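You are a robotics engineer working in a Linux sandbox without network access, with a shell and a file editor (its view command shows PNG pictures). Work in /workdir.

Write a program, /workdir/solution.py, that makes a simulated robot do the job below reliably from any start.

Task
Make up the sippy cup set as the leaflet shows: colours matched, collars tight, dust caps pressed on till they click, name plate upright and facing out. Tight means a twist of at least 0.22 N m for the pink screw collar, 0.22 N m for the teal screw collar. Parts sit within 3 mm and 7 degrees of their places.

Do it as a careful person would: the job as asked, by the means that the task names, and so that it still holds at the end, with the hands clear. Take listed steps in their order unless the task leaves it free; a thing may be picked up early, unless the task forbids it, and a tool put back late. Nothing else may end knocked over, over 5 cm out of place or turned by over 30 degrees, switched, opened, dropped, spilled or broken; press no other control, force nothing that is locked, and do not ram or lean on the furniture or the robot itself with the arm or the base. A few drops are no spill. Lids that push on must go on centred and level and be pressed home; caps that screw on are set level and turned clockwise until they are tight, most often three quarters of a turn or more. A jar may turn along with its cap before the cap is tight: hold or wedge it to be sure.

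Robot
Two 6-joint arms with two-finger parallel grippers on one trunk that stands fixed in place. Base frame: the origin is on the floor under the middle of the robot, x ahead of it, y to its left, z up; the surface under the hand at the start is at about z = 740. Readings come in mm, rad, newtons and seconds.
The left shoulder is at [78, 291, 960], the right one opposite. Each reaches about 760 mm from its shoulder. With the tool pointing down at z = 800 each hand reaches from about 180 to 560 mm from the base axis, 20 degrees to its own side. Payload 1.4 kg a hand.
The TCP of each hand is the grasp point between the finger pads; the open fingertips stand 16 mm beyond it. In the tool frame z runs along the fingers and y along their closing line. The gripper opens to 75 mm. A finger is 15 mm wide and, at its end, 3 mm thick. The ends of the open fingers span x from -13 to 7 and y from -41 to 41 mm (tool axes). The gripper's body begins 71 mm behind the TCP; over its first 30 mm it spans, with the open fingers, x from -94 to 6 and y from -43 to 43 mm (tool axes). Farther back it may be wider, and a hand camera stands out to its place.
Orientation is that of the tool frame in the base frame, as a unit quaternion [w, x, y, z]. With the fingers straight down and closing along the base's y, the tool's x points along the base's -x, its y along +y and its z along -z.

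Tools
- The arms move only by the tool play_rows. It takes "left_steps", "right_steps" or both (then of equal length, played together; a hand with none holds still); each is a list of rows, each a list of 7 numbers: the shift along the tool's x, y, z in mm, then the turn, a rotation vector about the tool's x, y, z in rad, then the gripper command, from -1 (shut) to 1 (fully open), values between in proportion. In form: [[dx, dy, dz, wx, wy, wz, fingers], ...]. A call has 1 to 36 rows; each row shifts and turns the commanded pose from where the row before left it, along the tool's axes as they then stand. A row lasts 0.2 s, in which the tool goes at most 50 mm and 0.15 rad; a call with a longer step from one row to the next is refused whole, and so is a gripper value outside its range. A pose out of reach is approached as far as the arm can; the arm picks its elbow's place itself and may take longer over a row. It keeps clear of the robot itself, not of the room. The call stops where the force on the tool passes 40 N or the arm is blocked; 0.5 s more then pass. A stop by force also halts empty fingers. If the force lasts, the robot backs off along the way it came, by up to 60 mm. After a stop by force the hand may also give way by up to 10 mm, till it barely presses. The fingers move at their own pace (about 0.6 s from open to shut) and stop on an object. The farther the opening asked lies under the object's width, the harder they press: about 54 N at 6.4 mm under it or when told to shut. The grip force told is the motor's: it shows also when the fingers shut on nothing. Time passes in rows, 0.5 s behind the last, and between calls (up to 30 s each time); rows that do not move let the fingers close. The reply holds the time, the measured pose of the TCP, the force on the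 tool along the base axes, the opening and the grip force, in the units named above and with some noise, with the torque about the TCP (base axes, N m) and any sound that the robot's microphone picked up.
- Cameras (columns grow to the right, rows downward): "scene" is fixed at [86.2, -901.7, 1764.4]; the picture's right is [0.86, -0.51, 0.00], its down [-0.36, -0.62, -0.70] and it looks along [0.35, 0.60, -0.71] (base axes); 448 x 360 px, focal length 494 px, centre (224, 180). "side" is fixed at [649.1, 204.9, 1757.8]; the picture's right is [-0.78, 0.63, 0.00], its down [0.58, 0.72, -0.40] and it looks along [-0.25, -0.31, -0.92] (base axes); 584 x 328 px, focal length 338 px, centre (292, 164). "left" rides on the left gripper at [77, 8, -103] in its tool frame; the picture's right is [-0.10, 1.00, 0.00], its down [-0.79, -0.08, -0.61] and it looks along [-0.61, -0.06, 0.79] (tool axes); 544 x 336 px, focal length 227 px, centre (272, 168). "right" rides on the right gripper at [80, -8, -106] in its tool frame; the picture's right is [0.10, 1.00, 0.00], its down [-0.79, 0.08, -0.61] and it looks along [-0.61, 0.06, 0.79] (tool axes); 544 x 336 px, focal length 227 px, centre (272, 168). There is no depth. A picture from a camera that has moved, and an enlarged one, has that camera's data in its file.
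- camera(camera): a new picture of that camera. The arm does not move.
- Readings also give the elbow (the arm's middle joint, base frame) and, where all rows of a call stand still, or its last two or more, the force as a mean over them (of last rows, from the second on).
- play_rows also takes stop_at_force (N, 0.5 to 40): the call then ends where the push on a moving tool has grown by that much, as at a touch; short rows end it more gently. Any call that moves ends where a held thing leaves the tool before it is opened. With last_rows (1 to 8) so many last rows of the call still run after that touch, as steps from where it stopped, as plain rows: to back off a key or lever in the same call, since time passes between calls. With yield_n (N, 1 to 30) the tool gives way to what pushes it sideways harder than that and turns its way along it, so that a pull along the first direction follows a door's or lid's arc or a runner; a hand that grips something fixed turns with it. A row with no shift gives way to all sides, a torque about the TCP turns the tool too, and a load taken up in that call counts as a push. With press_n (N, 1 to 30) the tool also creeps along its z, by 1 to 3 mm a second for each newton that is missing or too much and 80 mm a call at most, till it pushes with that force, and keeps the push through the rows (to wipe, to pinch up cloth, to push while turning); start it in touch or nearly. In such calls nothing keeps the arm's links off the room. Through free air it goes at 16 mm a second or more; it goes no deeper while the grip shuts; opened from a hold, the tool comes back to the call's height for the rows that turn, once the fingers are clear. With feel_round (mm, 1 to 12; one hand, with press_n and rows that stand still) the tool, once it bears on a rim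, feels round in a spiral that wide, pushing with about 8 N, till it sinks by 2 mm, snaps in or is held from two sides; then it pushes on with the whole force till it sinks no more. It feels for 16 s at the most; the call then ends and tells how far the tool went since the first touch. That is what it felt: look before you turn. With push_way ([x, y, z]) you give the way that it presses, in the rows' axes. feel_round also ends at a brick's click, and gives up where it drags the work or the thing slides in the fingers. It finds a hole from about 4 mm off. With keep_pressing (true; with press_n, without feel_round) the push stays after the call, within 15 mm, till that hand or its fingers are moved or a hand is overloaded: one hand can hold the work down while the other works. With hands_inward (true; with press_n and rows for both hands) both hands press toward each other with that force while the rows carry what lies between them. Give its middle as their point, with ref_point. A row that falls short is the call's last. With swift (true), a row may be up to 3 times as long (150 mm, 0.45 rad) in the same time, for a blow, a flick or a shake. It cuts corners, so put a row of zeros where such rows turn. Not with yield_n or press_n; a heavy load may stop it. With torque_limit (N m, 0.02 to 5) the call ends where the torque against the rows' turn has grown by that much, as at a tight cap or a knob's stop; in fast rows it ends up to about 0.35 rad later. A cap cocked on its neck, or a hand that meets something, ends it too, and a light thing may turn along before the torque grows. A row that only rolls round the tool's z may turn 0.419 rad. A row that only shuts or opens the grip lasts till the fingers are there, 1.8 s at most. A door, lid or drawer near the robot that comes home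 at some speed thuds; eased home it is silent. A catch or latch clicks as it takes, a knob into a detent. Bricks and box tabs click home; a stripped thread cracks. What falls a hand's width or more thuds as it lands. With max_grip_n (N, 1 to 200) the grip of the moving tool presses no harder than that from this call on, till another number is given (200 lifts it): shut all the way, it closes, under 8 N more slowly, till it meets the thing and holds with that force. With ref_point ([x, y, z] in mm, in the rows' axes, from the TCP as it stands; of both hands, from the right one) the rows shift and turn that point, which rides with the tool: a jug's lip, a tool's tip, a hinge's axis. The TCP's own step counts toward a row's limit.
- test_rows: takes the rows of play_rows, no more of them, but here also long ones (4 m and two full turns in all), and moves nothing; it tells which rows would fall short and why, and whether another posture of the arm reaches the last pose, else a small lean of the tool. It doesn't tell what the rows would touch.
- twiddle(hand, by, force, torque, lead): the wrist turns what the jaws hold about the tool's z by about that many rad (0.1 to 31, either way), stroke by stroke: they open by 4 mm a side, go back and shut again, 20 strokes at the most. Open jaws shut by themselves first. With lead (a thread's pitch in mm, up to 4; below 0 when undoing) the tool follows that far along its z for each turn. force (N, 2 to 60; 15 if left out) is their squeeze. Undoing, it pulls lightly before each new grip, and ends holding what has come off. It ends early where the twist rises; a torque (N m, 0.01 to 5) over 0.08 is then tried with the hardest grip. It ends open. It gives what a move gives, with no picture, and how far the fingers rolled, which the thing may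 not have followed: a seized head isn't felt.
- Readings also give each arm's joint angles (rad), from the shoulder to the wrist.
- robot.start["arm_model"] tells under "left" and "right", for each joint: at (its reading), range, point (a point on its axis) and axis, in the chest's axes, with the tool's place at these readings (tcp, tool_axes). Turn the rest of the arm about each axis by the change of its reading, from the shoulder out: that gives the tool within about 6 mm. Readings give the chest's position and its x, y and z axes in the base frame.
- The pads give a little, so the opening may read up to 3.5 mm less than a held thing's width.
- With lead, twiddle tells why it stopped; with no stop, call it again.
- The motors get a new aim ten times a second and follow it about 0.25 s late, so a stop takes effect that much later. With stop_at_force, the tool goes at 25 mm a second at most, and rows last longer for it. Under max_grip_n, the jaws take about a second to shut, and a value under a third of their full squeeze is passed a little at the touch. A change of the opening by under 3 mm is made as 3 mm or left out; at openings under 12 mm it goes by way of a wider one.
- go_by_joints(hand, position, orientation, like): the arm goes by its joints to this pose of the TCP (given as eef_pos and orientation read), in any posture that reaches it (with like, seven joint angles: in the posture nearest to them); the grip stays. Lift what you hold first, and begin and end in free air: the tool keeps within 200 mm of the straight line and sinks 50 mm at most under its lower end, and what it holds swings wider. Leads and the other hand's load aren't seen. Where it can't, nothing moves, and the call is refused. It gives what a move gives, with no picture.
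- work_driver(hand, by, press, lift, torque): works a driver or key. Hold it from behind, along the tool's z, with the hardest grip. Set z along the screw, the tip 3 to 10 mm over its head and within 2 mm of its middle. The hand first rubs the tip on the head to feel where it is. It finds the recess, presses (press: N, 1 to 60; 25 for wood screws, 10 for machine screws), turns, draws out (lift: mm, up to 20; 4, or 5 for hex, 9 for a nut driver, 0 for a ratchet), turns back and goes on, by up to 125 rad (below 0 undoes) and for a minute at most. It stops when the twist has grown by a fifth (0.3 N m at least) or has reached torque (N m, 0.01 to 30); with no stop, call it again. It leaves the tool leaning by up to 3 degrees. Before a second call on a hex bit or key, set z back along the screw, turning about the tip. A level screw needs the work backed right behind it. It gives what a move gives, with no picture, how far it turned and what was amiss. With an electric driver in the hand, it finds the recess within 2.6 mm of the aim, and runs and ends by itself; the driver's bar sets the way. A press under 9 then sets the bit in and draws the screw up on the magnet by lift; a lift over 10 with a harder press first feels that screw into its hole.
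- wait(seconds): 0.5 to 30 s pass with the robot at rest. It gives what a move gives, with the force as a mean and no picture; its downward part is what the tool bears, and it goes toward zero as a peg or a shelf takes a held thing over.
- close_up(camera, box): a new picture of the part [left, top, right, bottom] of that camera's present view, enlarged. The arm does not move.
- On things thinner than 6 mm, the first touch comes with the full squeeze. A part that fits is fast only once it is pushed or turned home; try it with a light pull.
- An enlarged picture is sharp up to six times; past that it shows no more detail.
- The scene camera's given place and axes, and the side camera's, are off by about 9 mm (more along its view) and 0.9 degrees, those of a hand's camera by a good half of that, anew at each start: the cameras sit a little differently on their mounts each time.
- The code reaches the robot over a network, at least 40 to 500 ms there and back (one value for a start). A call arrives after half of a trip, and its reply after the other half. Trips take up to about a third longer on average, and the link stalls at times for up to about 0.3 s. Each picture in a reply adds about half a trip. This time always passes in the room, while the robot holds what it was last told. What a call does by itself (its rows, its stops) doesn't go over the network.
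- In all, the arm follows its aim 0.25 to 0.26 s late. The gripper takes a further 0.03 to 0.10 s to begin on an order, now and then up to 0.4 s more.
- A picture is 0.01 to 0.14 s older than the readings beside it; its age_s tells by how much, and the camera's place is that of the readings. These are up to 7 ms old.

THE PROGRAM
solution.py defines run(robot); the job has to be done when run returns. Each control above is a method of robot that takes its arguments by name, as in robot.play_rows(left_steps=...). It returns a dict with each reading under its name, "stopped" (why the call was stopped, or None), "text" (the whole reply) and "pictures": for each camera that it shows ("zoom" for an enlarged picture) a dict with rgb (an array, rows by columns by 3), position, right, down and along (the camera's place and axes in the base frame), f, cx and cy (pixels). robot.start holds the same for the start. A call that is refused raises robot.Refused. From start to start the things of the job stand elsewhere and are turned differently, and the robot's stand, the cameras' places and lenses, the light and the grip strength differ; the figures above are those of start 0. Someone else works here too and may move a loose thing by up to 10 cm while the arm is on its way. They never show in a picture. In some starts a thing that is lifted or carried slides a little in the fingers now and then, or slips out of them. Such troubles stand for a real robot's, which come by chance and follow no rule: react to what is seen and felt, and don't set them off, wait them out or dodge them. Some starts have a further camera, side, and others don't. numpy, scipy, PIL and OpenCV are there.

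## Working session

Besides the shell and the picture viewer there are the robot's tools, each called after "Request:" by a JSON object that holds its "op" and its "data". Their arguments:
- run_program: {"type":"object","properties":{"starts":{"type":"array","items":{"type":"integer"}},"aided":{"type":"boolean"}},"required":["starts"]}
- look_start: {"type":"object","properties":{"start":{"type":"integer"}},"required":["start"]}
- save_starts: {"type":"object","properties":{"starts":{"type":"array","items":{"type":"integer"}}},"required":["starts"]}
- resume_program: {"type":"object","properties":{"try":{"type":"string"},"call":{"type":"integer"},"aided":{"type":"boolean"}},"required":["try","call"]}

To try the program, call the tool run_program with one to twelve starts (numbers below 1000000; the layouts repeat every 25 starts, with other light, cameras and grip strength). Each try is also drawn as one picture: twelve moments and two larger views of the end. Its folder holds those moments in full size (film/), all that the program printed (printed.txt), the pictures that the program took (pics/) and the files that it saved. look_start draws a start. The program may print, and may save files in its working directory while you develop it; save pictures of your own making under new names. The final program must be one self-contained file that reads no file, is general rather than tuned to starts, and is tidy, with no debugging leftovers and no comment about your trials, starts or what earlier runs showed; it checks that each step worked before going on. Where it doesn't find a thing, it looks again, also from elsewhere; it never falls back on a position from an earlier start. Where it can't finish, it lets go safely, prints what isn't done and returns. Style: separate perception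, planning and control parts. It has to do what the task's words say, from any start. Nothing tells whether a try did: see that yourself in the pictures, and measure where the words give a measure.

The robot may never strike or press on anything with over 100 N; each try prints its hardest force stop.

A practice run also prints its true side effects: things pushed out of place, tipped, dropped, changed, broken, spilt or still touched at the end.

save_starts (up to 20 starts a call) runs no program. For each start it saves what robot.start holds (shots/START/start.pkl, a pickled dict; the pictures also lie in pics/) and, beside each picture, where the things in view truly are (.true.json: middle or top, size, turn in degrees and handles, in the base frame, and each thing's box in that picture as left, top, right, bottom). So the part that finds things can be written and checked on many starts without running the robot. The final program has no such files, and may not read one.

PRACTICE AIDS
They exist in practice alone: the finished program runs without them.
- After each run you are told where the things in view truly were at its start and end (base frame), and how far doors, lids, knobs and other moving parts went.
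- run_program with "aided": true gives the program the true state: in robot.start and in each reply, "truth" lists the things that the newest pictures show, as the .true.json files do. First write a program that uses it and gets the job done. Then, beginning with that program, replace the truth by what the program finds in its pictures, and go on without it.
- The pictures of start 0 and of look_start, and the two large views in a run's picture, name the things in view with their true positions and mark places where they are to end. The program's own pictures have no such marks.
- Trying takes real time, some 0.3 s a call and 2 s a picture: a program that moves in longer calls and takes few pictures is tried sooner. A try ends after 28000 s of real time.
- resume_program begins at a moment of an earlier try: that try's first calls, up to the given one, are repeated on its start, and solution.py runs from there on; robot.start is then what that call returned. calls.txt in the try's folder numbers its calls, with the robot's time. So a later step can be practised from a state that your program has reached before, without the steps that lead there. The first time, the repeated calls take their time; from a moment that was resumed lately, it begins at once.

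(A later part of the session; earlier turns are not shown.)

```bash
cd /workdir && cat src/40_vision.py
```

```text
# ======================================================================
# Perception: pictures, and fitting a shape's edges to them.
# ======================================================================

def ramp(value, low, high):
    return np.clip((value - low) / (high - low), 0, 1)


def white_balance(rgb):
    """Gains that make the commonest pale colour of a picture, which is the table's, a neutral grey."""
    logs = np.log(np.asarray(rgb, float)[::3, ::3, :3].reshape(-1, 3) + 4)
    logs = logs[logs.mean(1) > np.median(logs.mean(1))]
    casts, cast = logs - logs.mean(1, keepdims=True), np.zeros(3)
    for width in (0.15, 0.1, 0.06, 0.04, 0.03):
        weight = np.exp(-np.sum((casts - cast) ** 2, axis=1) / width ** 2) + 1e-9
        cast = weight @ casts / weight.sum()
    return np.exp(-cast)


def likeness(rgb, colour):
    logs = np.log(rgb + 6)
    red, blue, light = logs[..., 0] - logs[..., 1], logs[..., 2] - logs[..., 1], logs.mean(-1)
    if colour in ("black", "white"):
        plain = ramp(np.hypot(red, blue), 0.2, 0.12)
        dark = ramp(np.percentile(light, 85) - light, 0.45, 0.7)
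        if colour == "black":
            return plain * dark
        table = plain * (1 - dark)
        around = cv2.blur(table * light, (61, 61)) / (cv2.blur(table, (61, 61)) + 1e-6)
        return table * ramp(light - around - 2 * blue, 0.06, 0.2)
    bluish = blue / (np.abs(red) + 0.03)
    rosy = ramp(bluish, -0.45, -0.1) * ramp(bluish, 0.8, 0.65)
    minty = ramp(np.abs(bluish), 0.75, 0.5)
    return ramp(light, 2.9, 3.3) * {
        "pink": ramp(red, 0.42, 0.55) * rosy,
        "pale pink": ramp(red, 0.09, 0.16) * ramp(red, 0.55, 0.42) * rosy,
        "teal": ramp(-red, 0.42, 0.55) * minty,
        "pale teal": ramp(-red, 0.09, 0.16) * ramp(-red, 0.55, 0.42) * minty,
        "purple": ramp(red, 0.12, 0.22) * ramp(bluish, 0.05, 0.3) * ramp(rgb[..., 0], 160, 125),
        "wood": ramp(red, 0.06, 0.12) * ramp(-blue, 0.16, 0.26),
    }[colour]


class View:
    """A picture with the pose of its camera (columns: right, down, along)."""

    def __init__(self, picture, pose=None, balance=1.0):
        self.rgb = (np.asarray(picture["rgb"])[..., :3] * balance).astype(np.float32)
        self.f = float(picture["f"])
        self.centre = np.array([picture["cx"], picture["cy"]]) - 0.5
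        self.size = np.array(self.rgb.shape[1::-1])
        if pose is None:
            axes = np.c_[picture["right"], picture["down"], picture["along"]]
            pose = frame(picture["position"], Rotation.from_matrix(axes).as_matrix())
        self.pose = pose
        self.blocked, self.mount = np.zeros(self.rgb.shape[:2], bool), None
        self.smooth = cv2.GaussianBlur(self.rgb, (0, 0), 0.7)
        self.maps = {}

    @property
    def eye(self):
        return self.pose[:3, 3]

    def project(self, P):
        C = (np.asarray(P, float) - self.eye) @ self.pose[:3, :3]
        depth = np.maximum(C[..., 2:], 1.0)
        return self.centre + self.f * C[..., :2] / depth, depth[..., 0]

    def ray(self, uv):
        xy = (np.asarray(uv, float) - self.centre) / self.f
        return np.concatenate([xy, np.ones_like(xy[..., :1])], -1) @ self.pose[:3, :3].T

    def on_level(self, uv, z):
        ray = self.ray(uv)
        return self.eye + ray * ((z - self.eye[2]) / np.minimum(ray[..., 2:], -1e-3))

    def contains(self, uv, margin=2):
        return np.all((uv >= margin) & (uv <= self.size - 1 - margin), axis=-1)

    def shows(self, P):
        """Which points are in the picture and not behind the fingers."""
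        uv, depth = self.project(P)
        px = np.clip(np.round(uv), 0, self.size - 1).astype(int)
        behind = self.blocked[px[..., 1], px[..., 0]]
        if self.mount is not None:
            behind &= apply(self.mount @ inv(self.pose), P)[..., 0] < FINGER_FRONT
        return self.contains(uv) & (depth > 20) & ~behind

    def sees(self, P, things):
        """Which points are shown and not behind any of these things."""
        seen = self.shows(P)
        for thing in things:
            if seen.any():
                seen[seen] = ~thing.hides(P[seen], self.eye)
        return seen

    def block_gripper(self, mount, gap):
        """Marks the pixels that the gripper covers; mount is the camera's pose in the tool frame."""
        covered = np.zeros(self.rgb.shape[:2], np.uint8)
        for piece in gripper_pieces(gap):
            corners = self.project(apply(self.pose @ inv(mount), piece))[0]
            cv2.fillConvexPoly(covered, cv2.convexHull(np.round(corners).astype(np.int32)), 1)
        self.blocked, self.mount = cv2.dilate(covered, np.ones((5, 5), np.uint8)) > 0, mount

    def grain(self, blur):
        """The direction of nearby edges at each pixel, as the cosine and sine of twice their normal's angle."""
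        if blur not in self.maps:
            gx, gy = (cv2.Sobel(self.smooth, -1, *axis) / 8 for axis in ((1, 0), (0, 1)))
            xx, xy, yy = (np.mean(v, axis=-1) for v in (gx * gx, gx * gy, gy * gy))
            field = np.dstack([xx - yy, 2 * xy]) / (xx + yy + 3.0 ** 2)[..., None]
            self.maps[blur] = cv2.GaussianBlur(field, (0, 0), blur) * np.float32(np.hypot(1, blur / 1.2))
        return self.maps[blur]

    def tint(self, colour):
        """How much each pixel looks like a colour, from 0 to 1."""
        if colour not in self.maps:
            self.maps[colour] = likeness(self.smooth, colour).astype(np.float32)
        return self.maps[colour]

    def sample(self, image, uv):
        flat = uv.reshape(len(uv), -1, 2).astype(np.float32)
        values = cv2.remap(image, flat[..., 0], flat[..., 1], cv2.INTER_LINEAR, borderMode=cv2.BORDER_REPLICATE)
        return values.reshape(uv.shape[:-1] + image.shape[2:])

    def across(self, P, T):
        """Pixels of edge points, their normals there, and the pixels moved along these per mm of each point."""
        uv, depth = self.project(P)
        tangent = unit(self.project(P + 0.2 * T)[0] - uv)
        normal = np.c_[-tangent[:, 1], tangent[:, 0]]
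        inward = -np.einsum("ij,ij->i", normal, uv - self.centre)
        slope = np.c_[self.f * normal, inward] / depth[:, None] @ self.pose[:3, :3].T
        return uv, normal, slope

    def profiles(self, uv, normal, reach, width):
        """Colours along each normal from -reach to reach, averaged along the edge."""
        tangent = np.c_[normal[:, 1], -normal[:, 0]]
        out = np.arange(-reach, reach + 1)[None, :, None, None] * normal[:, None, None]
        side = np.arange(-width, width + 1)[None, None, :, None] * tangent[:, None, None]
        return self.sample(self.smooth, uv[:, None, None] + out + side).mean(2)


class Sighting:
    """Edge points of a shape in one view, each with the likeliest places of a picture edge beside it."""

    PEAKS = 4

    def __init__(self, view, P, T, reach, lines=False):
        self.view, self.lines = view, lines
        self.uv, self.normal, _ = view.across(P, T)
        if lines:
            grey = view.profiles(self.uv, self.normal, reach + 3, 3).mean(-1)
            response = grey[:, 2:-2] - (grey[:, :-4] + grey[:, 4:]) / 2
            response *= 3 * (np.abs(grey[:, :-4] - grey[:, 4:]) < 8)
        else:
            colours = view.profiles(self.uv, self.normal, reach + 2, 1)
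            step = colours[:, 2:] - colours[:, :-2]
            grey = step.mean(-1, keepdims=True)
            response = np.sqrt(grey[..., 0] ** 2 + 4 * np.mean((step - grey) ** 2, axis=-1))
        left, middle, right = response[:, :-2], response[:, 1:-1], response[:, 2:]
        peak = np.where((middle > left) & (middle >= right), middle, 0)
        offset = np.arange(-reach, reach + 1) + (right - left) / (2 * np.maximum(2 * middle - left - right, 1e-6))
        offset = np.clip(offset, -reach - 1, reach + 1)
        peak *= view.contains(self.uv[:, None] + offset[..., None] * self.normal[:, None], 1)
        best = np.argsort(-peak, axis=1)[:, :self.PEAKS]
        self.offsets = np.take_along_axis(offset, best, 1)
        peak = np.maximum(np.take_along_axis(peak, best, 1), 0)
        self.strengths = peak ** 2 / (peak ** 2 + 8.0 ** 2) * np.sqrt(peak / (peak[:, :1] + 1e-6))

    def match(self, P, T, tolerance):
        """For the points as they now lie: miss in pixels, its weight, and its slope."""
        uv, _, slope = self.view.across(P, T)
        miss = self.offsets - np.einsum("ij,ij->i", uv - self.uv, self.normal)[:, None]
        merit = self.strengths / (1 + (miss / tolerance) ** 2) ** 2
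        rows, best = np.arange(len(P)), merit.argmax(1)
        return miss[rows, best], merit[rows, best], slope


class Thing:
    """A thing of some kind at a pose.

    The doubt is the covariance of a step about its pivot, or None where the pose counts as exact.
    """

    def __init__(self, name, kind, pose=None, doubt=None, colour=None):
        self.name, self.kind, self.shape, self.colour = name, kind, SHAPES[kind], colour
        self.pose, self.doubt, self.pivot = pose, doubt, self.shape.middle

    def at(self, pose, doubt=None):
        other = copy.copy(self)
        other.pose, other.doubt = pose, doubt
        return other

    def after(self, step):
        """The pose after a step about the pivot."""
        return nudged(self.hub, step) @ frame(-self.pivot)

    @property
    def hub(self):
        return self.pose @ frame(self.pivot)

    @property
    def middle(self):
        return apply(self.pose, self.shape.middle)

    @property
    def skin(self):
        return apply(self.pose, self.shape.skin)

    def distance(self, P):
        return self.shape.distance(apply(inv(self.pose), P))

    def hides(self, P, eye):
        back = inv(self.pose)
        return self.shape.hides(apply(back, P), apply(back, eye))

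    def pixel_size(self, view):
        """How many mm a pixel of the view covers on this thing."""
        return (self.distance(view.eye[None])[0] + min(self.shape.radius / 2, 40)) / view.f

    def outline(self, view, others=(), pixels=7, lines=False):
        """Points and tangents of the edges (or lines) that the view shows of this thing."""
        if lines:
            P, T = self.shape.lines
        else:
            P, T = self.shape.edges(apply(inv(self.pose), view.eye), pixels * self.pixel_size(view))
        P, T = apply(self.pose, P), T @ self.pose[:3, :3].T
        seen = view.sees(P, [other for other in others if other.name != self.name])
        return P[seen], T[seen]


def spread(shift, turn):
    """A pose covariance from standard deviations of the shift (mm) and the turn (degrees)."""
    return np.diag(np.r_[np.ones(3) * shift, np.ones(3) * turn * DEG] ** 2)


class Fit:
    """Moves things, and the camera if it is in doubt, until their edges lie on those of the pictures.

    With a camera_doubt, all the views were taken from one place.
    """

    EDGE_WEIGHT = 1.0

    def __init__(self, views, things, others=(), camera_doubt=None, camera_prior=None):
        self.views, self.things, self.others = views, things, list(others)
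        self.loose = [t for t in things if t.doubt is not None]
        self.moves_camera = camera_doubt is not None
        self.priors = [(t.hub, np.linalg.inv(t.doubt)) for t in self.loose]
        if self.moves_camera:
            self.priors.append((views[0].pose if camera_prior is None else camera_prior, np.linalg.inv(camera_doubt)))

    def poses(self):
        return [t.hub for t in self.loose] + [self.views[0].pose] * self.moves_camera

    def run(self, reach, finest=0.0):
        """Looks for edges up to reach mm away, then ever nearer, down to a pixel or two."""
        pixel = min(t.pixel_size(v) for t in self.things for v in self.views)
        while True:
            sightings = self.sight(reach)
            for _ in range(4):
                self.step(sightings, reach / 3)
            if reach < max(2.5 * pixel, finest):
                return self
            reach /= 2.2

    def sight(self, reach):
        sightings = []
        for view, thing in itertools.product(self.views, self.things):
            pixel, back = thing.pixel_size(view), inv(thing.pose)
            ruled = thing.shape.lines is not None and reach < GRID / 3
            for lines in (False, True)[:1 + ruled]:
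                P, T = thing.outline(view, self.others, lines=lines)
                if len(P):
                    sighting = Sighting(view, P, T, int(np.clip(reach / pixel, 3, 40)), lines)
                    sightings.append((thing, sighting, apply(back, P), T @ back[:3, :3].T, pixel))
        return sightings

    def step(self, sightings, tolerance):
        size = 6 * len(self.priors)
        normal, pull = np.zeros((size, size)), np.zeros(size)
        self.support, self.tally = 0.0, {t.name: np.zeros(2) for t in self.things}
        for thing, sighting, P, T, pixel in sightings:
            P, T = apply(thing.pose, P), T @ thing.pose[:3, :3].T
            width = max(tolerance / pixel, 0.9)
            miss, merit, slope = sighting.match(P, T, width)
            self.support += merit.sum()
            if not sighting.lines:
                self.tally[thing.name] += merit.sum(), len(merit)
            J = np.zeros((len(P), size))
            if thing.doubt is not None:
                k = 6 * self.loose.index(thing)
                J[:, k:k + 6] = np.c_[slope, np.cross(P - thing.hub[:3, 3], slope)]
            if self.moves_camera:
                J[:, -6:] = -np.c_[slope, np.cross(P - sighting.view.eye, slope)]
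            weight = self.EDGE_WEIGHT * merit / width
            normal += J.T @ (J * weight[:, None])
            pull += J.T @ (weight * miss)
        self.strain = 0.0
        for i, (pose, (prior, firmness)) in enumerate(zip(self.poses(), self.priors)):
            k, back = slice(6 * i, 6 * i + 6), difference(prior, pose)
            normal[k, k] += firmness
            pull[k] += firmness @ back
            self.strain += back @ firmness @ back
        self.covariance = np.linalg.inv(normal)
        steps = (self.covariance @ pull).reshape(-1, 6)
        for thing, step in zip(self.loose, steps):
            thing.pose = thing.after(step)
        if self.moves_camera:
            pose = nudged(self.views[0].pose, steps[-1])
            for view in self.views:
                view.pose = pose

    def quality(self, thing):
        """The share of the thing's edge points that found their edge."""
        found, sought = self.tally[thing.name]
        return found / (sought + 8)

    def doubt(self, thing=None):
        """What doubt is left about a thing, or else about the camera."""
        k = 6 * (len(self.loose) if thing is None else self.loose.index(thing))
        return self.covariance[k:k + 6, k:k + 6]


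def edge_scores(view, P, T, moved, blur):
    """For each set of moved points (n, points, 3), how many of them lie on edges that run their way."""
    normal = view.across(P, T)[1]
    twice = np.c_[normal[:, 0] ** 2 - normal[:, 1] ** 2, 2 * normal[:, 0] * normal[:, 1]]
    uv = view.project(moved)[0]
    return (np.minimum(np.sum(view.sample(view.grain(blur), uv) * twice, -1), 1) * view.contains(uv)).sum(1)


def stepped(P, steps, pivot):
    """Points after each of many steps about a pivot."""
    return (P - pivot) @ Rotation.from_rotvec(-steps[:, 3:]).as_matrix() + pivot + steps[:, None, :3]


def draws(doubt, count):
    """Steps spread as the doubt says, the first of them none at all."""
    steps = np.random.default_rng(0).multivariate_normal(np.zeros(6), doubt, count, check_valid="ignore")
    steps[0] = 0
    return steps
```

```bash
cd /workdir && cat src/44_calibration.py src/46_finding.py
```

```text
# ======================================================================
# Perception: where a hand truly is, given what its motors read.
# ======================================================================

class Calibration:
    """Learns the gap between an arm's readings and the truth from located pictures.

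    The gap is a sum of geometric faults (joint offsets, link lengths, the seats of the arm and of
    the camera) and of a rest that is alike only in like postures.
    """

    MEMORY = 70
    REST = spread(1.3, 0.25)
    NOISE = spread(0.3, 0.07)

    def __init__(self, linkage, told_mount):
        self.linkage, self.told_mount, self.mount = linkage, told_mount, told_mount
        self.sights, self.solver = [], None

    def faults(self, reading):
        """The posture, the camera as read, and the camera's step for one standard deviation of each fault."""
        q = self.linkage.inverse(reading[None])
        camera = reading @ self.told_mount
        links = [T[0] for T in self.linkage.links(q)]

        def shift(way, size):
            return np.r_[way, 0, 0, 0] * size

        def turn(axis, point, degrees):
            return np.r_[np.cross(axis, camera[:3, 3] - point), axis] * degrees * DEG

        faults = [shift(way, size) for way, size in zip(np.eye(3), (15, 15, 4))]
        faults += [turn(way, self.linkage.base, 1.5) for way in np.eye(3)]
        faults += [f for way in camera[:3, :3].T for f in (shift(way, 6), turn(way, camera[:3, 3], 0.7))]
        for T, axis, point, angle in zip(links, self.linkage.axes, self.linkage.points, q[0] - self.linkage.rest):
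            hinge = turn(T[:3, :3] @ axis, apply(T, point), 1)
            faults += [2 * hinge, 0.8 * angle * hinge]
            faults += [f for way in T[:3, :3].T for f in (shift(way, 1.5), turn(way, apply(T, point), 0.3))]
        return q[0], camera, np.array(faults).T

    def kinship(self, q, faults, other_q, other_faults):
        apart = np.sum((q - other_q) ** 2)
        return faults @ other_faults.T + self.REST * (0.7 * np.exp(-apart / 0.3) + 0.3 * np.exp(-apart / 0.02))

    def learn(self, reading, camera, doubt):
        q, told, faults = self.faults(reading)
        self.sights.append((q, faults, difference(camera, told), 4 * doubt + self.NOISE))
        if len(self.sights) > self.MEMORY:
            del self.sights[self.MEMORY // 4]
        K = np.block([[self.kinship(*a[:2], *b[:2]) + a[3] * (a is b) for b in self.sights] for a in self.sights])
        self.solver = linalg.cho_factor(K)
        self.weights = linalg.cho_solve(self.solver, np.concatenate([s[2] for s in self.sights]))

    def camera(self, reading):
        """The camera's true pose at a reading, and its doubt."""
        q, told, faults = self.faults(reading)
        doubt = self.kinship(q, faults, q, faults) + self.NOISE
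        if not self.sights:
            return told, doubt
        kin = np.hstack([self.kinship(q, faults, *s[:2]) for s in self.sights])
        return nudged(told, kin @ self.weights), doubt - kin @ linalg.cho_solve(self.solver, kin.T)

    def tool(self, reading):
        return self.camera(reading)[0] @ inv(self.mount)

    def reading(self, tool):
        """What the motors read when the tool is truly at this pose."""
        reading = tool
        for _ in range(4):
            reading = tool @ inv(self.tool(reading)) @ reading
        return reading

    def fit_mount(self, views):
        """Finds the camera's true seat on the hand from the open fingers in its pictures."""
        views = [copy.copy(v) for v in views]
        fingers = Thing("fingers", "fingers", np.eye(4))
        for view in views:
            view.pose, view.mount, view.blocked = self.told_mount, None, np.zeros_like(view.blocked)
        P, T = fingers.outline(views[0])
        shifts = np.array(list(itertools.product(np.arange(-18, 19, 1.5), repeat=3)))
        uv = views[0].project(P - shifts[:, None])[0]
        light = cv2.GaussianBlur(np.percentile([np.log(v.rgb.mean(-1) + 15) for v in views], 75, axis=0), (0, 0), 1.2)
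        slope = views[0].sample(np.dstack([cv2.Sobel(light, -1, 1, 0), cv2.Sobel(light, -1, 0, 1)]) / 8, uv)
        normal = views[0].across(P, T)[1]
        scores = np.sum(np.abs(np.sum(slope * normal, -1)) / (np.linalg.norm(slope, axis=-1) + 0.08), axis=1)
        for view in views:
            view.pose = shifted(self.told_mount, shifts[np.argmax(scores - np.sum(shifts ** 2, 1) / 100)])
        Fit(views, [fingers], (), spread(6, 0.5) / len(views), self.told_mount).run(2.5)
        self.mount = views[0].pose


def locate_camera(views, anchors, others, doubt):
    """Fits the camera of these views to the anchors, starting from several guesses if it is in much doubt."""
    view, prior = views[0], views[0].pose
    near = view.on_level(view.centre * [1, 0.5], BOARD_Z)
    blur = np.sqrt(np.trace((lever(near - view.eye) @ doubt @ lever(near - view.eye).T)[:3, :3]))
    guesses = [prior]
    if blur > 5:
        P, T = joined([a.outline(view, others, 12) for a in anchors])
        steps = draws(doubt, 2500)
        if len(P):
            scores = edge_scores(view, P, T, stepped(P, -steps, view.eye), 3.0)
            guesses += [nudged(prior, steps[i]) for i in np.argsort(-scores)[:8]]
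    best = None
    for guess in guesses:
        view.pose = guess
        trial = [a.at(a.pose, a.doubt) for a in anchors]
        fit = Fit([view], trial, others, doubt, prior).run(np.clip(1.5 * blur, 4, 14))
        merit = fit.support - fit.strain
        if best is None or merit > best[0]:
            best = merit, view.pose, fit
    for view in views:
        view.pose = best[1]
    return best[2]


def guess_board(views):
    """The board's rough pose: where the table looks black from most views."""
    xs, ys = np.arange(150, 760, 5.0), np.arange(-800, 800, 5.0)
    P = np.stack(np.meshgrid(xs, ys, [BOARD_Z], indexing="ij"), -1)[:, :, 0]
    black, seen = np.zeros(P.shape[:2]), np.full(P.shape[:2], 0.5)
    for view in views:
        uv, shown = view.project(P)[0], view.shows(P)
        coloured = sum(view.tint(c) for c in ("wood", "pink", "teal", "pale pink", "pale teal"))
        black += shown * view.sample(2 * view.tint("black") - 1 + np.minimum(coloured, 1), uv)
        seen += shown
    best = None
    for yaw in np.radians(np.arange(-135, -44, 1.5)):
        outline = np.zeros((161, 161), np.float32)
        corners = np.array([(-1, -1, 0), (1, -1, 0), (1, 1, 0), (-1, 1, 0)]) * BOARD_SIZE / 2 @ rot(UP * yaw).T
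        cv2.fillConvexPoly(outline, np.round((corners[:, 1::-1] / 5 + 80) * 16).astype(np.int32), 1, shift=4)
        votes = cv2.filter2D((black / seen).astype(np.float32), -1, outline, borderType=cv2.BORDER_CONSTANT)
        if best is None or votes.max() > best[0]:
            best = votes.max(), P[np.unravel_index(votes.argmax(), votes.shape)], yaw
    return level_frame(*best[1], best[2])
# ======================================================================
# Perception: finding a thing in located pictures, however it lies.
# ======================================================================

# How each kind can come to rest: its tilt about its own x in degrees, and how many headings to try.
RESTS = {
    "stand": [(0, 72)],
    "block": [(0, 1)],
    "cup": [(0, 1), (70, 16), (90, 16), (180, 1)],
    "ring": [(0, 24), (35, 18), (62, 24), (180, 24)],
    "spout": [(0, 1), (22, 6), (50, 8), (120, 12)],
    "collar": [(0, 1), (18, 6), (90, 8), (162, 6), (180, 1)],
    "cap": [(0, 1), (20, 6), (90, 8), (160, 6), (180, 1)],
    "plate": [(0, 24), (90, 24), (-90, 24)],
}
CELL = 6.0
CELLS = np.stack(np.meshgrid(np.arange(180, 800, CELL), np.arange(-720, 720, CELL), [0], indexing="ij"), -1)[:, :, 0]
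ROUND = ("block", "cup", "spout", "collar", "cap")


def clearance(P, things, table=True, enough=50.0):
    """How far each point is from these things and the table, up to enough."""
    gaps = np.minimum(P[..., 2] - TABLE_Z, enough) if table else np.full(P.shape[:-1], enough)
    for thing in things:
        offset = P - thing.middle
        near = np.einsum("...i,...i", offset, offset) < (thing.shape.radius + enough) ** 2
        if near.any():
            gaps[near] = np.minimum(gaps[near], thing.distance(P[near]))
    return gaps


def colour_map(views, colour, z):
    """For each cell of the table, the share of views that show this colour at height z."""
    P = CELLS + [0, 0, z]
    votes, seen = np.zeros(P.shape[:2]), np.full(P.shape[:2], 0.6)
    for view in views:
        uv, depth = view.project(P)
        weight = view.shows(P) * (depth < 520)
        votes += weight * view.sample(view.tint(colour), uv)
        seen += weight
    return votes / seen


class Clutter:
    """The big pale things at the back of the table (the leaflet, baskets), as a wall that slopes away."""

    RIM_HEIGHT, OVERHANG = 70.0, 22.0

    def __init__(self, views):
        pale = (colour_map(views, "white", BOARD_Z) > 0.35) & (CELLS[..., 0] > 350)
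        labels = ndimage.label(ndimage.binary_opening(pale, np.ones((3, 3))))[0]
        zone = np.zeros(pale.shape, np.uint8)
        for label in range(1, labels.max() + 1):
            cells = np.argwhere(labels == label)[:, ::-1].astype(np.int32)
            if np.ptp(cells, axis=0).max() * CELL > 100:
                cv2.fillConvexPoly(zone, cv2.convexHull(cells), 1)
        zone = np.maximum.accumulate(zone, axis=0)
        zone[-1] = 1
        self.outside = (ndimage.distance_transform_edt(1 - zone) - ndimage.distance_transform_edt(zone)) * CELL

    def beside(self, P):
        cell = np.clip(np.round((P[..., :2] - CELLS[0, 0, :2]) / CELL), 0, np.array(CELLS.shape[:2]) - 1).astype(int)
        return self.outside[cell[..., 0], cell[..., 1]]

    def distance(self, P):
        return self.beside(P) - self.OVERHANG + np.maximum(P[..., 2] - TABLE_Z - self.RIM_HEIGHT, 0) * 0.6


def hunches(thing, views, others, clutter, most=5):
    """Places where a patch of the thing's colour and size shows from most sides, the likeliest first."""
    size = min(thing.shape.radius, 60) / CELL
    patches = []
    for z in TABLE_Z + np.array([10, 20] if thing.kind == "spout" else [12, 30, 55]):
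        share = colour_map(views, thing.colour, z) ** 2 * (clearance(CELLS + [0, 0, z], others) > 2)
        around = cv2.GaussianBlur(share, (0, 0), size * 1.3)
        patches.append(cv2.GaussianBlur(share * (clutter.outside > 2 * CELL), (0, 0), size / 2) - around)
    patch = np.max(patches, axis=0)
    peaks = (patch == ndimage.maximum_filter(patch, 7)) & (patch > max(0.001, 0.05 * patch.max()))
    return CELLS[peaks][np.argsort(-patch[peaks])[:most]] + [0, 0, TABLE_Z + 30]


def best_views(views, place, others, most=4):
    """The views that show most of the room about a place, and from near."""
    P = place + np.array(list(itertools.product((-20, 0, 20), (-20, 0, 20), (-8, 12))))
    worth = np.array([v.sees(P, others).mean() ** 2 * v.f ** 0.5 / length(v.eye - place) for v in views])
    return [views[i] for i in np.argsort(-worth)[:most] if worth[i] > 0.15 * worth.max()]


def paint(thing, view):
    """Sample points of a thing, and the colour that they should have in this view."""
    P = thing.shape.sparse
    P = apply(thing.pose, P[P[:, 2] < CUP_SHOULDER - 8])
    from_behind = thing.kind == "plate" and apply(inv(thing.pose), view.eye)[1] > 0
    return P, "wood" if from_behind else thing.colour


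def colour_share(thing, views, others):
    right, seen = 0.0, 10.0
    for view in views:
        P, colour = paint(thing, view)
        P = P[view.sees(P, [other for other in others if other.name != thing.name])]
        if len(P):
            right, seen = right + view.sample(view.tint(colour), view.project(P)[0]).sum(), seen + len(P)
    return right / seen


def best_step(thing, steps, views, others=(), blur=2.0):
    """Of many small steps, the one that best lays a thing on the edges and on its colour: the score and the pose."""
    edges, colours, edge_count, colour_count = np.zeros(len(steps)), np.zeros(len(steps)), 3, 10
    pivot = thing.hub[:3, 3]
    for view in views:
        zoom = view.f / 230
        P, T = thing.outline(view, others, (7 + thing.shape.radius / 12) * zoom ** 0.7)
        if len(P):
            edges += edge_scores(view, P, T, stepped(P, steps, pivot), blur * zoom ** 0.7)
            edge_count += len(P)
        P, colour = paint(thing, view)
        P = P[:60][view.sees(P[:60], others)]
        if len(P):
            colours += view.sample(view.tint(colour), view.project(stepped(P, steps, pivot))[0]).sum(1)
            colour_count += len(P)
    scores = edges / edge_count + 0.7 * colours / colour_count
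    return scores.max(), thing.after(steps[scores.argmax()])


def settled(thing, doubt, views, others=(), reach=3.0):
    """Fits a thing that may be as far from its pose as the doubt says. Gives the fit's quality and the thing."""
    for share in (0.5, 0.25):
        thing = thing.at(best_step(thing, draws(doubt * share ** 2, 500), views, others, 1.5)[1], doubt)
    return Fit(views, [thing], others).run(reach).quality(thing), thing


def searched(thing, turns, doubt, views, others=()):
    """Like settled, for a thing that may also have been turned by any of these rotation vectors."""
    starts = [thing.at(thing.after(np.r_[0, 0, 0, turn])) for turn in turns]
    rough = sorted((best_step(start, draws(doubt, 500), views, others, 2.5) for start in starts), key=lambda r: -r[0])
    return max((settled(thing.at(pose), doubt, views, others) for _, pose in rough[:4]), key=lambda r: r[0])


def rough_pose(thing, tilt, count, place, views):
    """The best pose near a place for one way that the thing can rest, and its score."""
    grid = np.arange(-24, 25, 4.0) * (3.5 if thing.kind == "stand" else 1.5 if thing.shape.radius > 50 else 1)
    steps = np.array(list(itertools.product(grid, grid, (0.0, 9.0), [0], [0], [0])))
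    trials = []
    for yaw in np.arange(count if thing.kind != "ring" or tilt % 180 else count // 2) * 2 * np.pi / count:
        R = rot(UP * yaw) @ rot([tilt * DEG, 0, 0])
        foot = np.r_[(place - R @ thing.shape.middle)[:2], TABLE_Z - (thing.shape.skin @ R[2]).min()]
        trials.append(best_step(thing.at(frame(foot, R)), steps, views))
    return max(trials, key=lambda r: r[0])


def stood(thing, others):
    """The thing with its doubt, and set exactly level where it plainly stands on a level."""
    if lean(thing.pose) < 7 * DEG and thing.kind != "ring":
        for level in (TABLE_Z, BOARD_Z):
            pose = turned(thing.pose, rotvec(rot_between(thing.pose[:3, 2], UP)), thing.middle)
            if abs(pose[2, 3] - level) < 3:
                pose[2, 3] = level
                gap = clearance(thing.at(pose).skin, [o for o in others if o.kind == "board"]).min()
                if abs(gap) < 0.5 or thing.kind == "plate":
                    return thing.at(pose, spread((2, 2, 0.3), (0.3, 0.3, 3)))
    return thing.at(thing.pose, spread(2, 3))


def judge(thing, views, others, reach, turn):
    """Fits a thing from a rough pose. Gives it back with how believable the result is."""
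    others = [other for other in others if other.name != thing.name]
    thing = stood(settled(thing, spread(reach, turn), views, others, reach * 0.6)[1], others)
    quality = Fit(views, [thing], others).run(2).quality(thing)
    if any(other.kind == thing.kind and length(other.middle - thing.middle) < 20 for other in others):
        return 0.0, thing
    hover = max(clearance(thing.skin, others).min(), TABLE_Z - thing.skin[:, 2].min())
    plain = 0.3 if thing.kind in ("spout", "plate") else 0.6
    usual = 1.0 if lean(thing.pose) < 35 * DEG else 0.8
    return usual * quality * min(1, colour_share(thing, views, others) / plain) * ramp(hover, 14, 3), thing


def candidates(thing, views, others, places):
    """Believable poses of a thing near these places, with their scores, the best first."""
    others = [other for other in others if other.name != thing.name]
    rough = []
    for place in places:
        near = best_views(views, place, others)
        for tilt, count in RESTS[thing.kind] if near else ():
            score, pose = rough_pose(thing, tilt, count, place, near)
            rough.append((score * (1.2 if tilt < 30 else 1), pose, near))
    rough = sorted(rough, key=lambda r: -r[0])[:8]
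    reach, turn = {"stand": (12, 3), "block": (6, 3)}.get(thing.kind, (6, 12))
    return sorted((judge(thing.at(pose), near, others, reach, turn) for _, pose, near in rough), key=lambda r: -r[0])
```

```bash
cd /workdir && cat src/48_scene.py src/50_grasps.py src/52_planner.py
```

```text
# ======================================================================
# Perception: all that is known about the table.
# ======================================================================

COLOURS = ("pink", "teal")
BELIEVABLE = 0.24


def kit():
    """The things to find, the big ones first because they hide the others."""
    things = [Thing("stand", "stand", colour="wood")]
    things += [Thing(f"block {n}", "block", colour="wood") for n in (1, 2)]
    for kind, shade in (("cup", "pale "), ("ring", ""), ("collar", ""), ("cap", "pale ")):
        things += [Thing(f"{colour} {kind}", kind, colour=shade + colour) for colour in COLOURS]
    things += [Thing(f"spout {n}", "spout", colour="white") for n in (1, 2)]
    return things + [Thing("plate", "plate", colour="purple")]


class Scene:
    """The things whose place is known, by name."""

    def __init__(self):
        self.things, self.clutter = {}, Clutter([])

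    def others(self, *things):
        names = [thing.name for thing in things]
        return [other for other in self.things.values() if other.name not in names]

    def put(self, thing):
        self.things[thing.name] = thing
        return thing

    def likely_poses(self, thing):
        """Poses worth trying before a search: where the thing was, and where the kit keeps it."""
        poses = [self.things[thing.name].pose] if thing.name in self.things else []
        if thing.kind == "plate":
            poses += [self.things["board"].pose @ level_frame(*HOLDER_AT, yaw) for yaw in (0, np.pi)]
        return poses

    def find(self, thing, views, places=None):
        """Looks for a thing in located pictures and notes it. Tells whether it was there."""
        others = self.others(thing)
        found = []
        for pose in self.likely_poses(thing):
            near = best_views(views, thing.at(pose).middle, others)
            if near:
                found.append(judge(thing.at(pose), near, others, 2.5, 2))
        if max((score for score, _ in found), default=0) < 1.5 * BELIEVABLE:
            if places is None:
                places = list(hunches(thing, views, others, self.clutter))
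                if thing.kind == "block":
                    places += list(hunches(Thing("ring", "ring", colour="teal"), views, others, self.clutter, 3))
            found += candidates(thing, views, others, places)
        score, best = max(found, key=lambda entry: entry[0], default=(0, None))
        if score > BELIEVABLE:
            self.put(best)
        return score > BELIEVABLE
# ======================================================================
# Planning: the ways to take each kind of thing.
# ======================================================================

class Grasp:
    """A tool pose in a thing's frame, with the thing's width there and a cost.

    Grasps of one family hold the thing alike once the fingers have shut and squared it up.
    """

    def __init__(self, family, point, depth, yaw, tilt, skew, width, cost=0.0):
        square = pointing(point, yaw * DEG, tilt * DEG)
        self.tool = square @ frame(R=rot([skew * DEG, 0, 0])) @ frame((0, 0, -depth))
        self.held = inv(square @ frame((0, 0, -depth)))
        self.family, self.skew, self.width = family, skew, width
        self.cost = cost + (skew / 10) ** 2 + (max(abs(tilt - 15) - 10, 0) / 22) ** 2
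        self.opening = min(width + 20, OPENING)

    def as_held(self, held, yaw):
        """This grasp for a thing that truly sits at held in the hand, with the thing turned by yaw."""
        other = copy.copy(self)
        other.held = held @ level_frame(0, 0, 0, yaw)
        other.tool, other.cost = inv(other.held), 0.0
        return other


def contact_height(toe, depth, tilt):
    """Where the pads meet a thing's axis when the fingertips reach down to the height toe."""
    return toe + (16 - depth) * abs(np.cos(tilt * DEG)) + 7 * abs(np.sin(tilt * DEG))


def round_grasps(toe, depth, width, tilts, skews=(0, -10, 10, -20, 20)):
    return [Grasp((toe, tilt), (0, 0, contact_height(toe, depth, tilt)), depth, yaw, tilt, skew, width)
            for yaw in range(0, 360, 15) for tilt in tilts for skew in skews]


def ring_grasps():
    """Across the rim, clear of the handles."""
    return [Grasp((yaw % 180, tilt), (0, 0, contact_height(43, 11, tilt)), 11, yaw, tilt, skew, 58,
                  (max(abs(yaw % 180 - 90) - 40, 0) / 20) ** 2)
            for yaw in (*range(34, 147, 8), *range(214, 327, 8)) for tilt in range(-49, 57, 7) for skew in (0, -12, 12)]


def plate_grasps():
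    """By its faces, near its upper edge."""
    return [Grasp((x, yaw, tilt), (x, 0, 38), 10, yaw, tilt, 0, 3, (x / 40) ** 2)
            for x in range(-32, 33, 8) for yaw in (0, 180) for tilt in range(-10, 51, 5)]


GRASPS = {
    "cup": round_grasps(52, 0, 58, range(-70, 77, 7), (0, -10, 10)),
    "ring": ring_grasps(),
    "spout": round_grasps(11.6, 10, 23, range(-35, 92, 7)),
    "collar": round_grasps(2.5, 11, 56, range(-35, 92, 7)),
    "cap": round_grasps(3, 8, 48, range(-35, 92, 7)),
    "plate": plate_grasps(),
}
# How hard each kind is gripped (N), and how far it is lifted to come clear of its seat.
SQUEEZE = {"cup": 25, "ring": 18, "spout": 10, "collar": 25, "cap": 12, "plate": 25}
LIFT = {"cup": 25, "ring": 32, "spout": 20, "collar": 46, "cap": 32, "plate": 24}
# How high over its seat each kind is lined up for the last time, and how high it is let go.
ENTRY = {"cup": 17, "ring": 27, "spout": 9, "collar": 17, "cap": 9, "plate": 15}
DROP = {"cup": 0.5, "ring": 5.0, "spout": 0.7, "collar": 3.0, "cap": 1.0, "plate": 0.5}
STAND_OFF = 50.0
# ======================================================================
# Planning: where a hand can go, and how a part gets to its place.
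# ======================================================================

def backed(tool, distance=STAND_OFF):
    return tool @ frame((0, 0, -distance))


def carried(poses, points):
    """Points of a frame at each of many poses."""
    return points @ poses[:, :3, :3].transpose(0, 2, 1) + poses[:, None, :3, 3]


class Planner:
    """Plans for one arm among the things of the scene."""

    def __init__(self, linkage, scene):
        self.linkage, self.scene = linkage, scene

    def room(self, tools):
        return self.linkage.room(self.linkage.inverse(tools))

    def tightness(self, tools, gap, things, slack=0.0):
        """The cost of having the gripper at each of these poses; it is infinite where it would touch something."""
        P = carried(tools, gripper_skin(gap))
        flat = [t for t in things if t.kind == "board"]
        low = clearance(P, flat).min(1)
        near = clearance(P, [t for t in things if t.kind != "board"], table=False).min(1)
        cost = 3 * ramp(near, 14, 2) ** 2 + ramp(low, 4, 1) + 4 * ramp(self.scene.clutter.distance(P).min(1), 12, -25)
        return np.where((low > 1.0 - 2 * slack) & (near > 2.0 - 2.5 * slack), cost, np.inf)

    def options(self, thing, grasps, slack=0.0):
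        """For each family, the best of these grasps of a thing as it lies: {family: (cost, grasp)}."""
        tools = thing.pose @ np.array([g.tool for g in grasps])
        lifted = frame(UP * LIFT[thing.kind]) @ tools
        room = np.min([self.room(T) for T in (tools, lifted, backed(tools))], axis=0)
        costs = np.array([g.cost for g in grasps]) + 2 * ramp(room, 0.4, 0.05) ** 2 + awkwardness(self.linkage, tools)
        costs[room < 0.05 - 0.15 * slack] = np.inf
        others = self.scene.others(thing)
        for opening in {g.opening for g in grasps}:
            for distance, share in ((0, 1.0), (STAND_OFF / 2, 0.3), (STAND_OFF, 0.3)):
                rows = np.flatnonzero(np.isfinite(costs) & [g.opening == opening for g in grasps])
                if len(rows):
                    at = backed(tools[rows], distance)
                    costs[rows] += share * self.tightness(at, opening, others, slack)
                    costs[rows[thing.distance(carried(at, gripper_skin(opening))).min(1) < 2.5 - 5 * slack]] = np.inf
        best = {}
        for i in np.argsort(costs)[:np.isfinite(costs).sum()]:
            best.setdefault(grasps[i].family, (costs[i], grasps[i]))
        return best

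    def sweep(self, thing, grasp):
        """The widest clockwise stroke about a thing's axis with this grasp: its first and last yaw."""
        yaws = np.radians(np.arange(180, -180, -5))
        tools = np.array([thing.pose @ level_frame(0, 0, 0, yaw - heading(thing.pose @ grasp.tool) + np.pi) @ grasp.tool
                          for yaw in yaws])
        free = np.min([self.room(T) for T in (tools, backed(tools, 20))], axis=0) > 0.15
        free &= self.tightness(tools, grasp.opening, self.scene.others(thing)) < 3.5
        runs = [list(run) for ok, run in itertools.groupby(range(len(yaws)), lambda i: free[i]) if ok]
        return tools[max(runs, key=len, default=[])]

    def gaps(self, postures, body, things):
        """The least clearance of the hand's body and of the forearm in each posture."""
        hand = carried(self.linkage.forward(postures), body)
        forearm = carried(self.linkage.links(postures)[2], np.linspace(*self.linkage.points[2:4], 4))
        gaps = np.minimum(clearance(hand, things).min(1), clearance(forearm, things, enough=100).min(1) - 55)
        return np.minimum(gaps, self.scene.clutter.distance(hand).min(1))

    def line(self, a, b):
        """Postures from a to b, some 12 mm apart."""
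        ends = self.linkage.forward(np.array([a, b]))
        n = int(max(np.abs(b - a).max() / 0.05, length(difference(*ends)[:3]) / 12)) + 2
        return np.linspace(a, b, n)

    def path(self, start, goal, body, things):
        """Postures that lead the tool from start to goal through free air, or None."""
        ends = self.linkage.inverse(np.array([start, goal]))
        tight = self.gaps(ends, body, things)

        def free(a, b):
            postures = self.line(a, b)
            places = self.linkage.forward(postures)[:, None, :3, 3]
            away = np.linalg.norm(places - [start[:3, 3], goal[:3, 3]], axis=-1)
            return np.all(self.gaps(postures, body, things) > np.minimum((tight - 1.5 + away / 6).min(1), 25))

        def ways_out(tool, q):
            inward = unit((self.linkage.base - tool[:3, 3]) * [1, 1, 0])
            shifts = [UP * up + inward * back + np.cross(UP, inward) * side
                      for up in (10, 40, 80, 130, 190) for back in (0, 40, 90, 150) for side in (0, -60, 60)]
            postures = self.linkage.inverse(np.array([shifted(tool, s) for s in sorted(shifts, key=length)]))
            return [q, *postures[self.linkage.room(postures) > -0.1]]

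        outs, ins = ways_out(start, ends[0]), ways_out(goal, ends[1])
        leads_out = functools.cache(lambda i: i == 0 or free(ends[0], outs[i]))
        leads_in = functools.cache(lambda j: j == 0 or free(ins[j], ends[1]))
        for i, j in sorted(itertools.product(range(len(outs)), range(len(ins))), key=lambda p: p[0] ** 2 + p[1] ** 2):
            if leads_out(i) and leads_in(j) and free(outs[i], ins[j]):
                return [ends[0], *[outs[i]] * (i > 0), *[ins[j]] * (j > 0), ends[1]]
        return None


def awkwardness(linkage, tools):
    """A small cost for a wrist that is rolled or bent far from straight."""
    q = linkage.inverse(tools)
    return 0.15 * q[:, 5] ** 2 + 0.5 * q[:, 4] ** 2


def free_spots(thing, scene, most=7):
    """Places on the board, in reach of both arms, where a thing can stand with room around it."""
    board, others = scene.things["board"], [t for t in scene.others(thing) if t.kind != "board"]
    P = np.array(list(itertools.product(np.arange(-330, 331, 10.0), np.arange(-70, 71, 10.0), [20.0])))
    P = apply(board.pose, P)
    room = np.min([clearance(P + UP * z, others, False, 100) for z in (0, 30)], axis=0) - thing.shape.radius
    merit = np.minimum(room, 35) - np.hypot(P[:, 0] - 400, P[:, 1]) / 8
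    merit[room < (-20 if thing.kind == "cup" else 6)] = -np.inf
    spots = []
    while len(spots) < most and np.isfinite(merit.max()):
        spots.append(P[merit.argmax()] - 20 * UP)
        merit[np.linalg.norm(P - P[merit.argmax()], axis=1) < 45] = -np.inf
    return spots


def resting(thing, spot, tilt, yaw):
    """The pose of a thing that lies over a spot with this tilt about its own x."""
    R = rot(UP * yaw) @ rot([tilt, 0, 0])
    return frame(np.r_[(spot - R @ thing.shape.middle)[:2], spot[2] - (thing.shape.skin @ R[2]).min()], R)


def way_stations(thing, scene):
    """Poses in which a thing may be set down on its way."""
    spots, yaws = free_spots(thing, scene), np.radians(np.arange(0, 360, 20))
    if thing.kind == "ring":
        blocks = [t for t in scene.others(thing) if t.kind == "block"]
        rings = [t for t in scene.others(thing) if t.kind == "ring"]
        poses = [level_frame(*(b.pose[:3, 3] + UP * RING_ON_BLOCK), yaw) for b in blocks for yaw in yaws[:9]
                 if all(length((b.middle - r.middle)[:2]) > 20 for r in rings)]
    elif thing.kind == "plate":
        poses = [scene.things["board"].pose @ level_frame(*HOLDER_AT, yaw) for yaw in (0, np.pi)]
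    else:
        poses = [frame(spot) for spot in spots]
    if lean(thing.pose) > 40 * DEG and thing.kind in LYING:
        poses += [resting(thing, spot, LYING[thing.kind], yaw) for spot in spots[:2] for yaw in yaws]
    others = [t for t in scene.others(thing) if t.kind != "board" and not (thing.kind, t.kind) == ("ring", "block")]
    return [pose for pose in poses if clearance(thing.at(pose).skin, others, table=False).min() > 8]


LYING = {"cup": 90 * DEG, "ring": 62 * DEG}


class Move:
    """One hand takes a thing with a grasp and sets it down at a pose."""

    def __init__(self, side, grasp, pose, final):
        self.side, self.grasp, self.pose, self.final = side, grasp, pose, final


def plan_moves(thing, goals, scene, planners):
    """The cheapest chain of moves that brings a thing to one of the goals, given as (pose, cost), or None."""
    stations = way_stations(thing, scene)
    poses = [thing.pose, *(pose for pose, _ in goals), *stations]
    extras = [0.0, *(cost for _, cost in goals), *[MOVE_COST] * len(stations)]
    grasps = GRASPS[thing.kind], [g for g in GRASPS[thing.kind] if not g.skew]
    options = functools.cache(lambda i, side: planners[side].options(thing.at(poses[i]), grasps[i > 0]))
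    last = len(goals)

    def best_move(i, j):
        moves = [(cost + options(j, side)[family][0] + extras[j], Move(side, grasp, poses[j], j <= last))
                 for side in planners for family, (cost, grasp) in options(i, side).items()
                 if family in options(j, side)]
        return min(moves, key=lambda m: m[0], default=(np.inf, None))

    queue, done = [(0.0, 0, [])], set()
    while queue:
        queue.sort(key=lambda entry: entry[0])
        cost, i, moves = queue.pop(0)
        if 0 < i <= last:
            return moves
        if i in done:
            continue
        done.add(i)
        for j in range(1, len(poses)):
            finished = min((c for c, k, _ in queue if 0 < k <= last), default=np.inf)
            if j not in done and cost + extras[j] < finished:
                step, move = best_move(i, j)
                if move is not None:
                    queue.append((cost + step, j, moves + [move]))
    return None


MOVE_COST = 4.0
```

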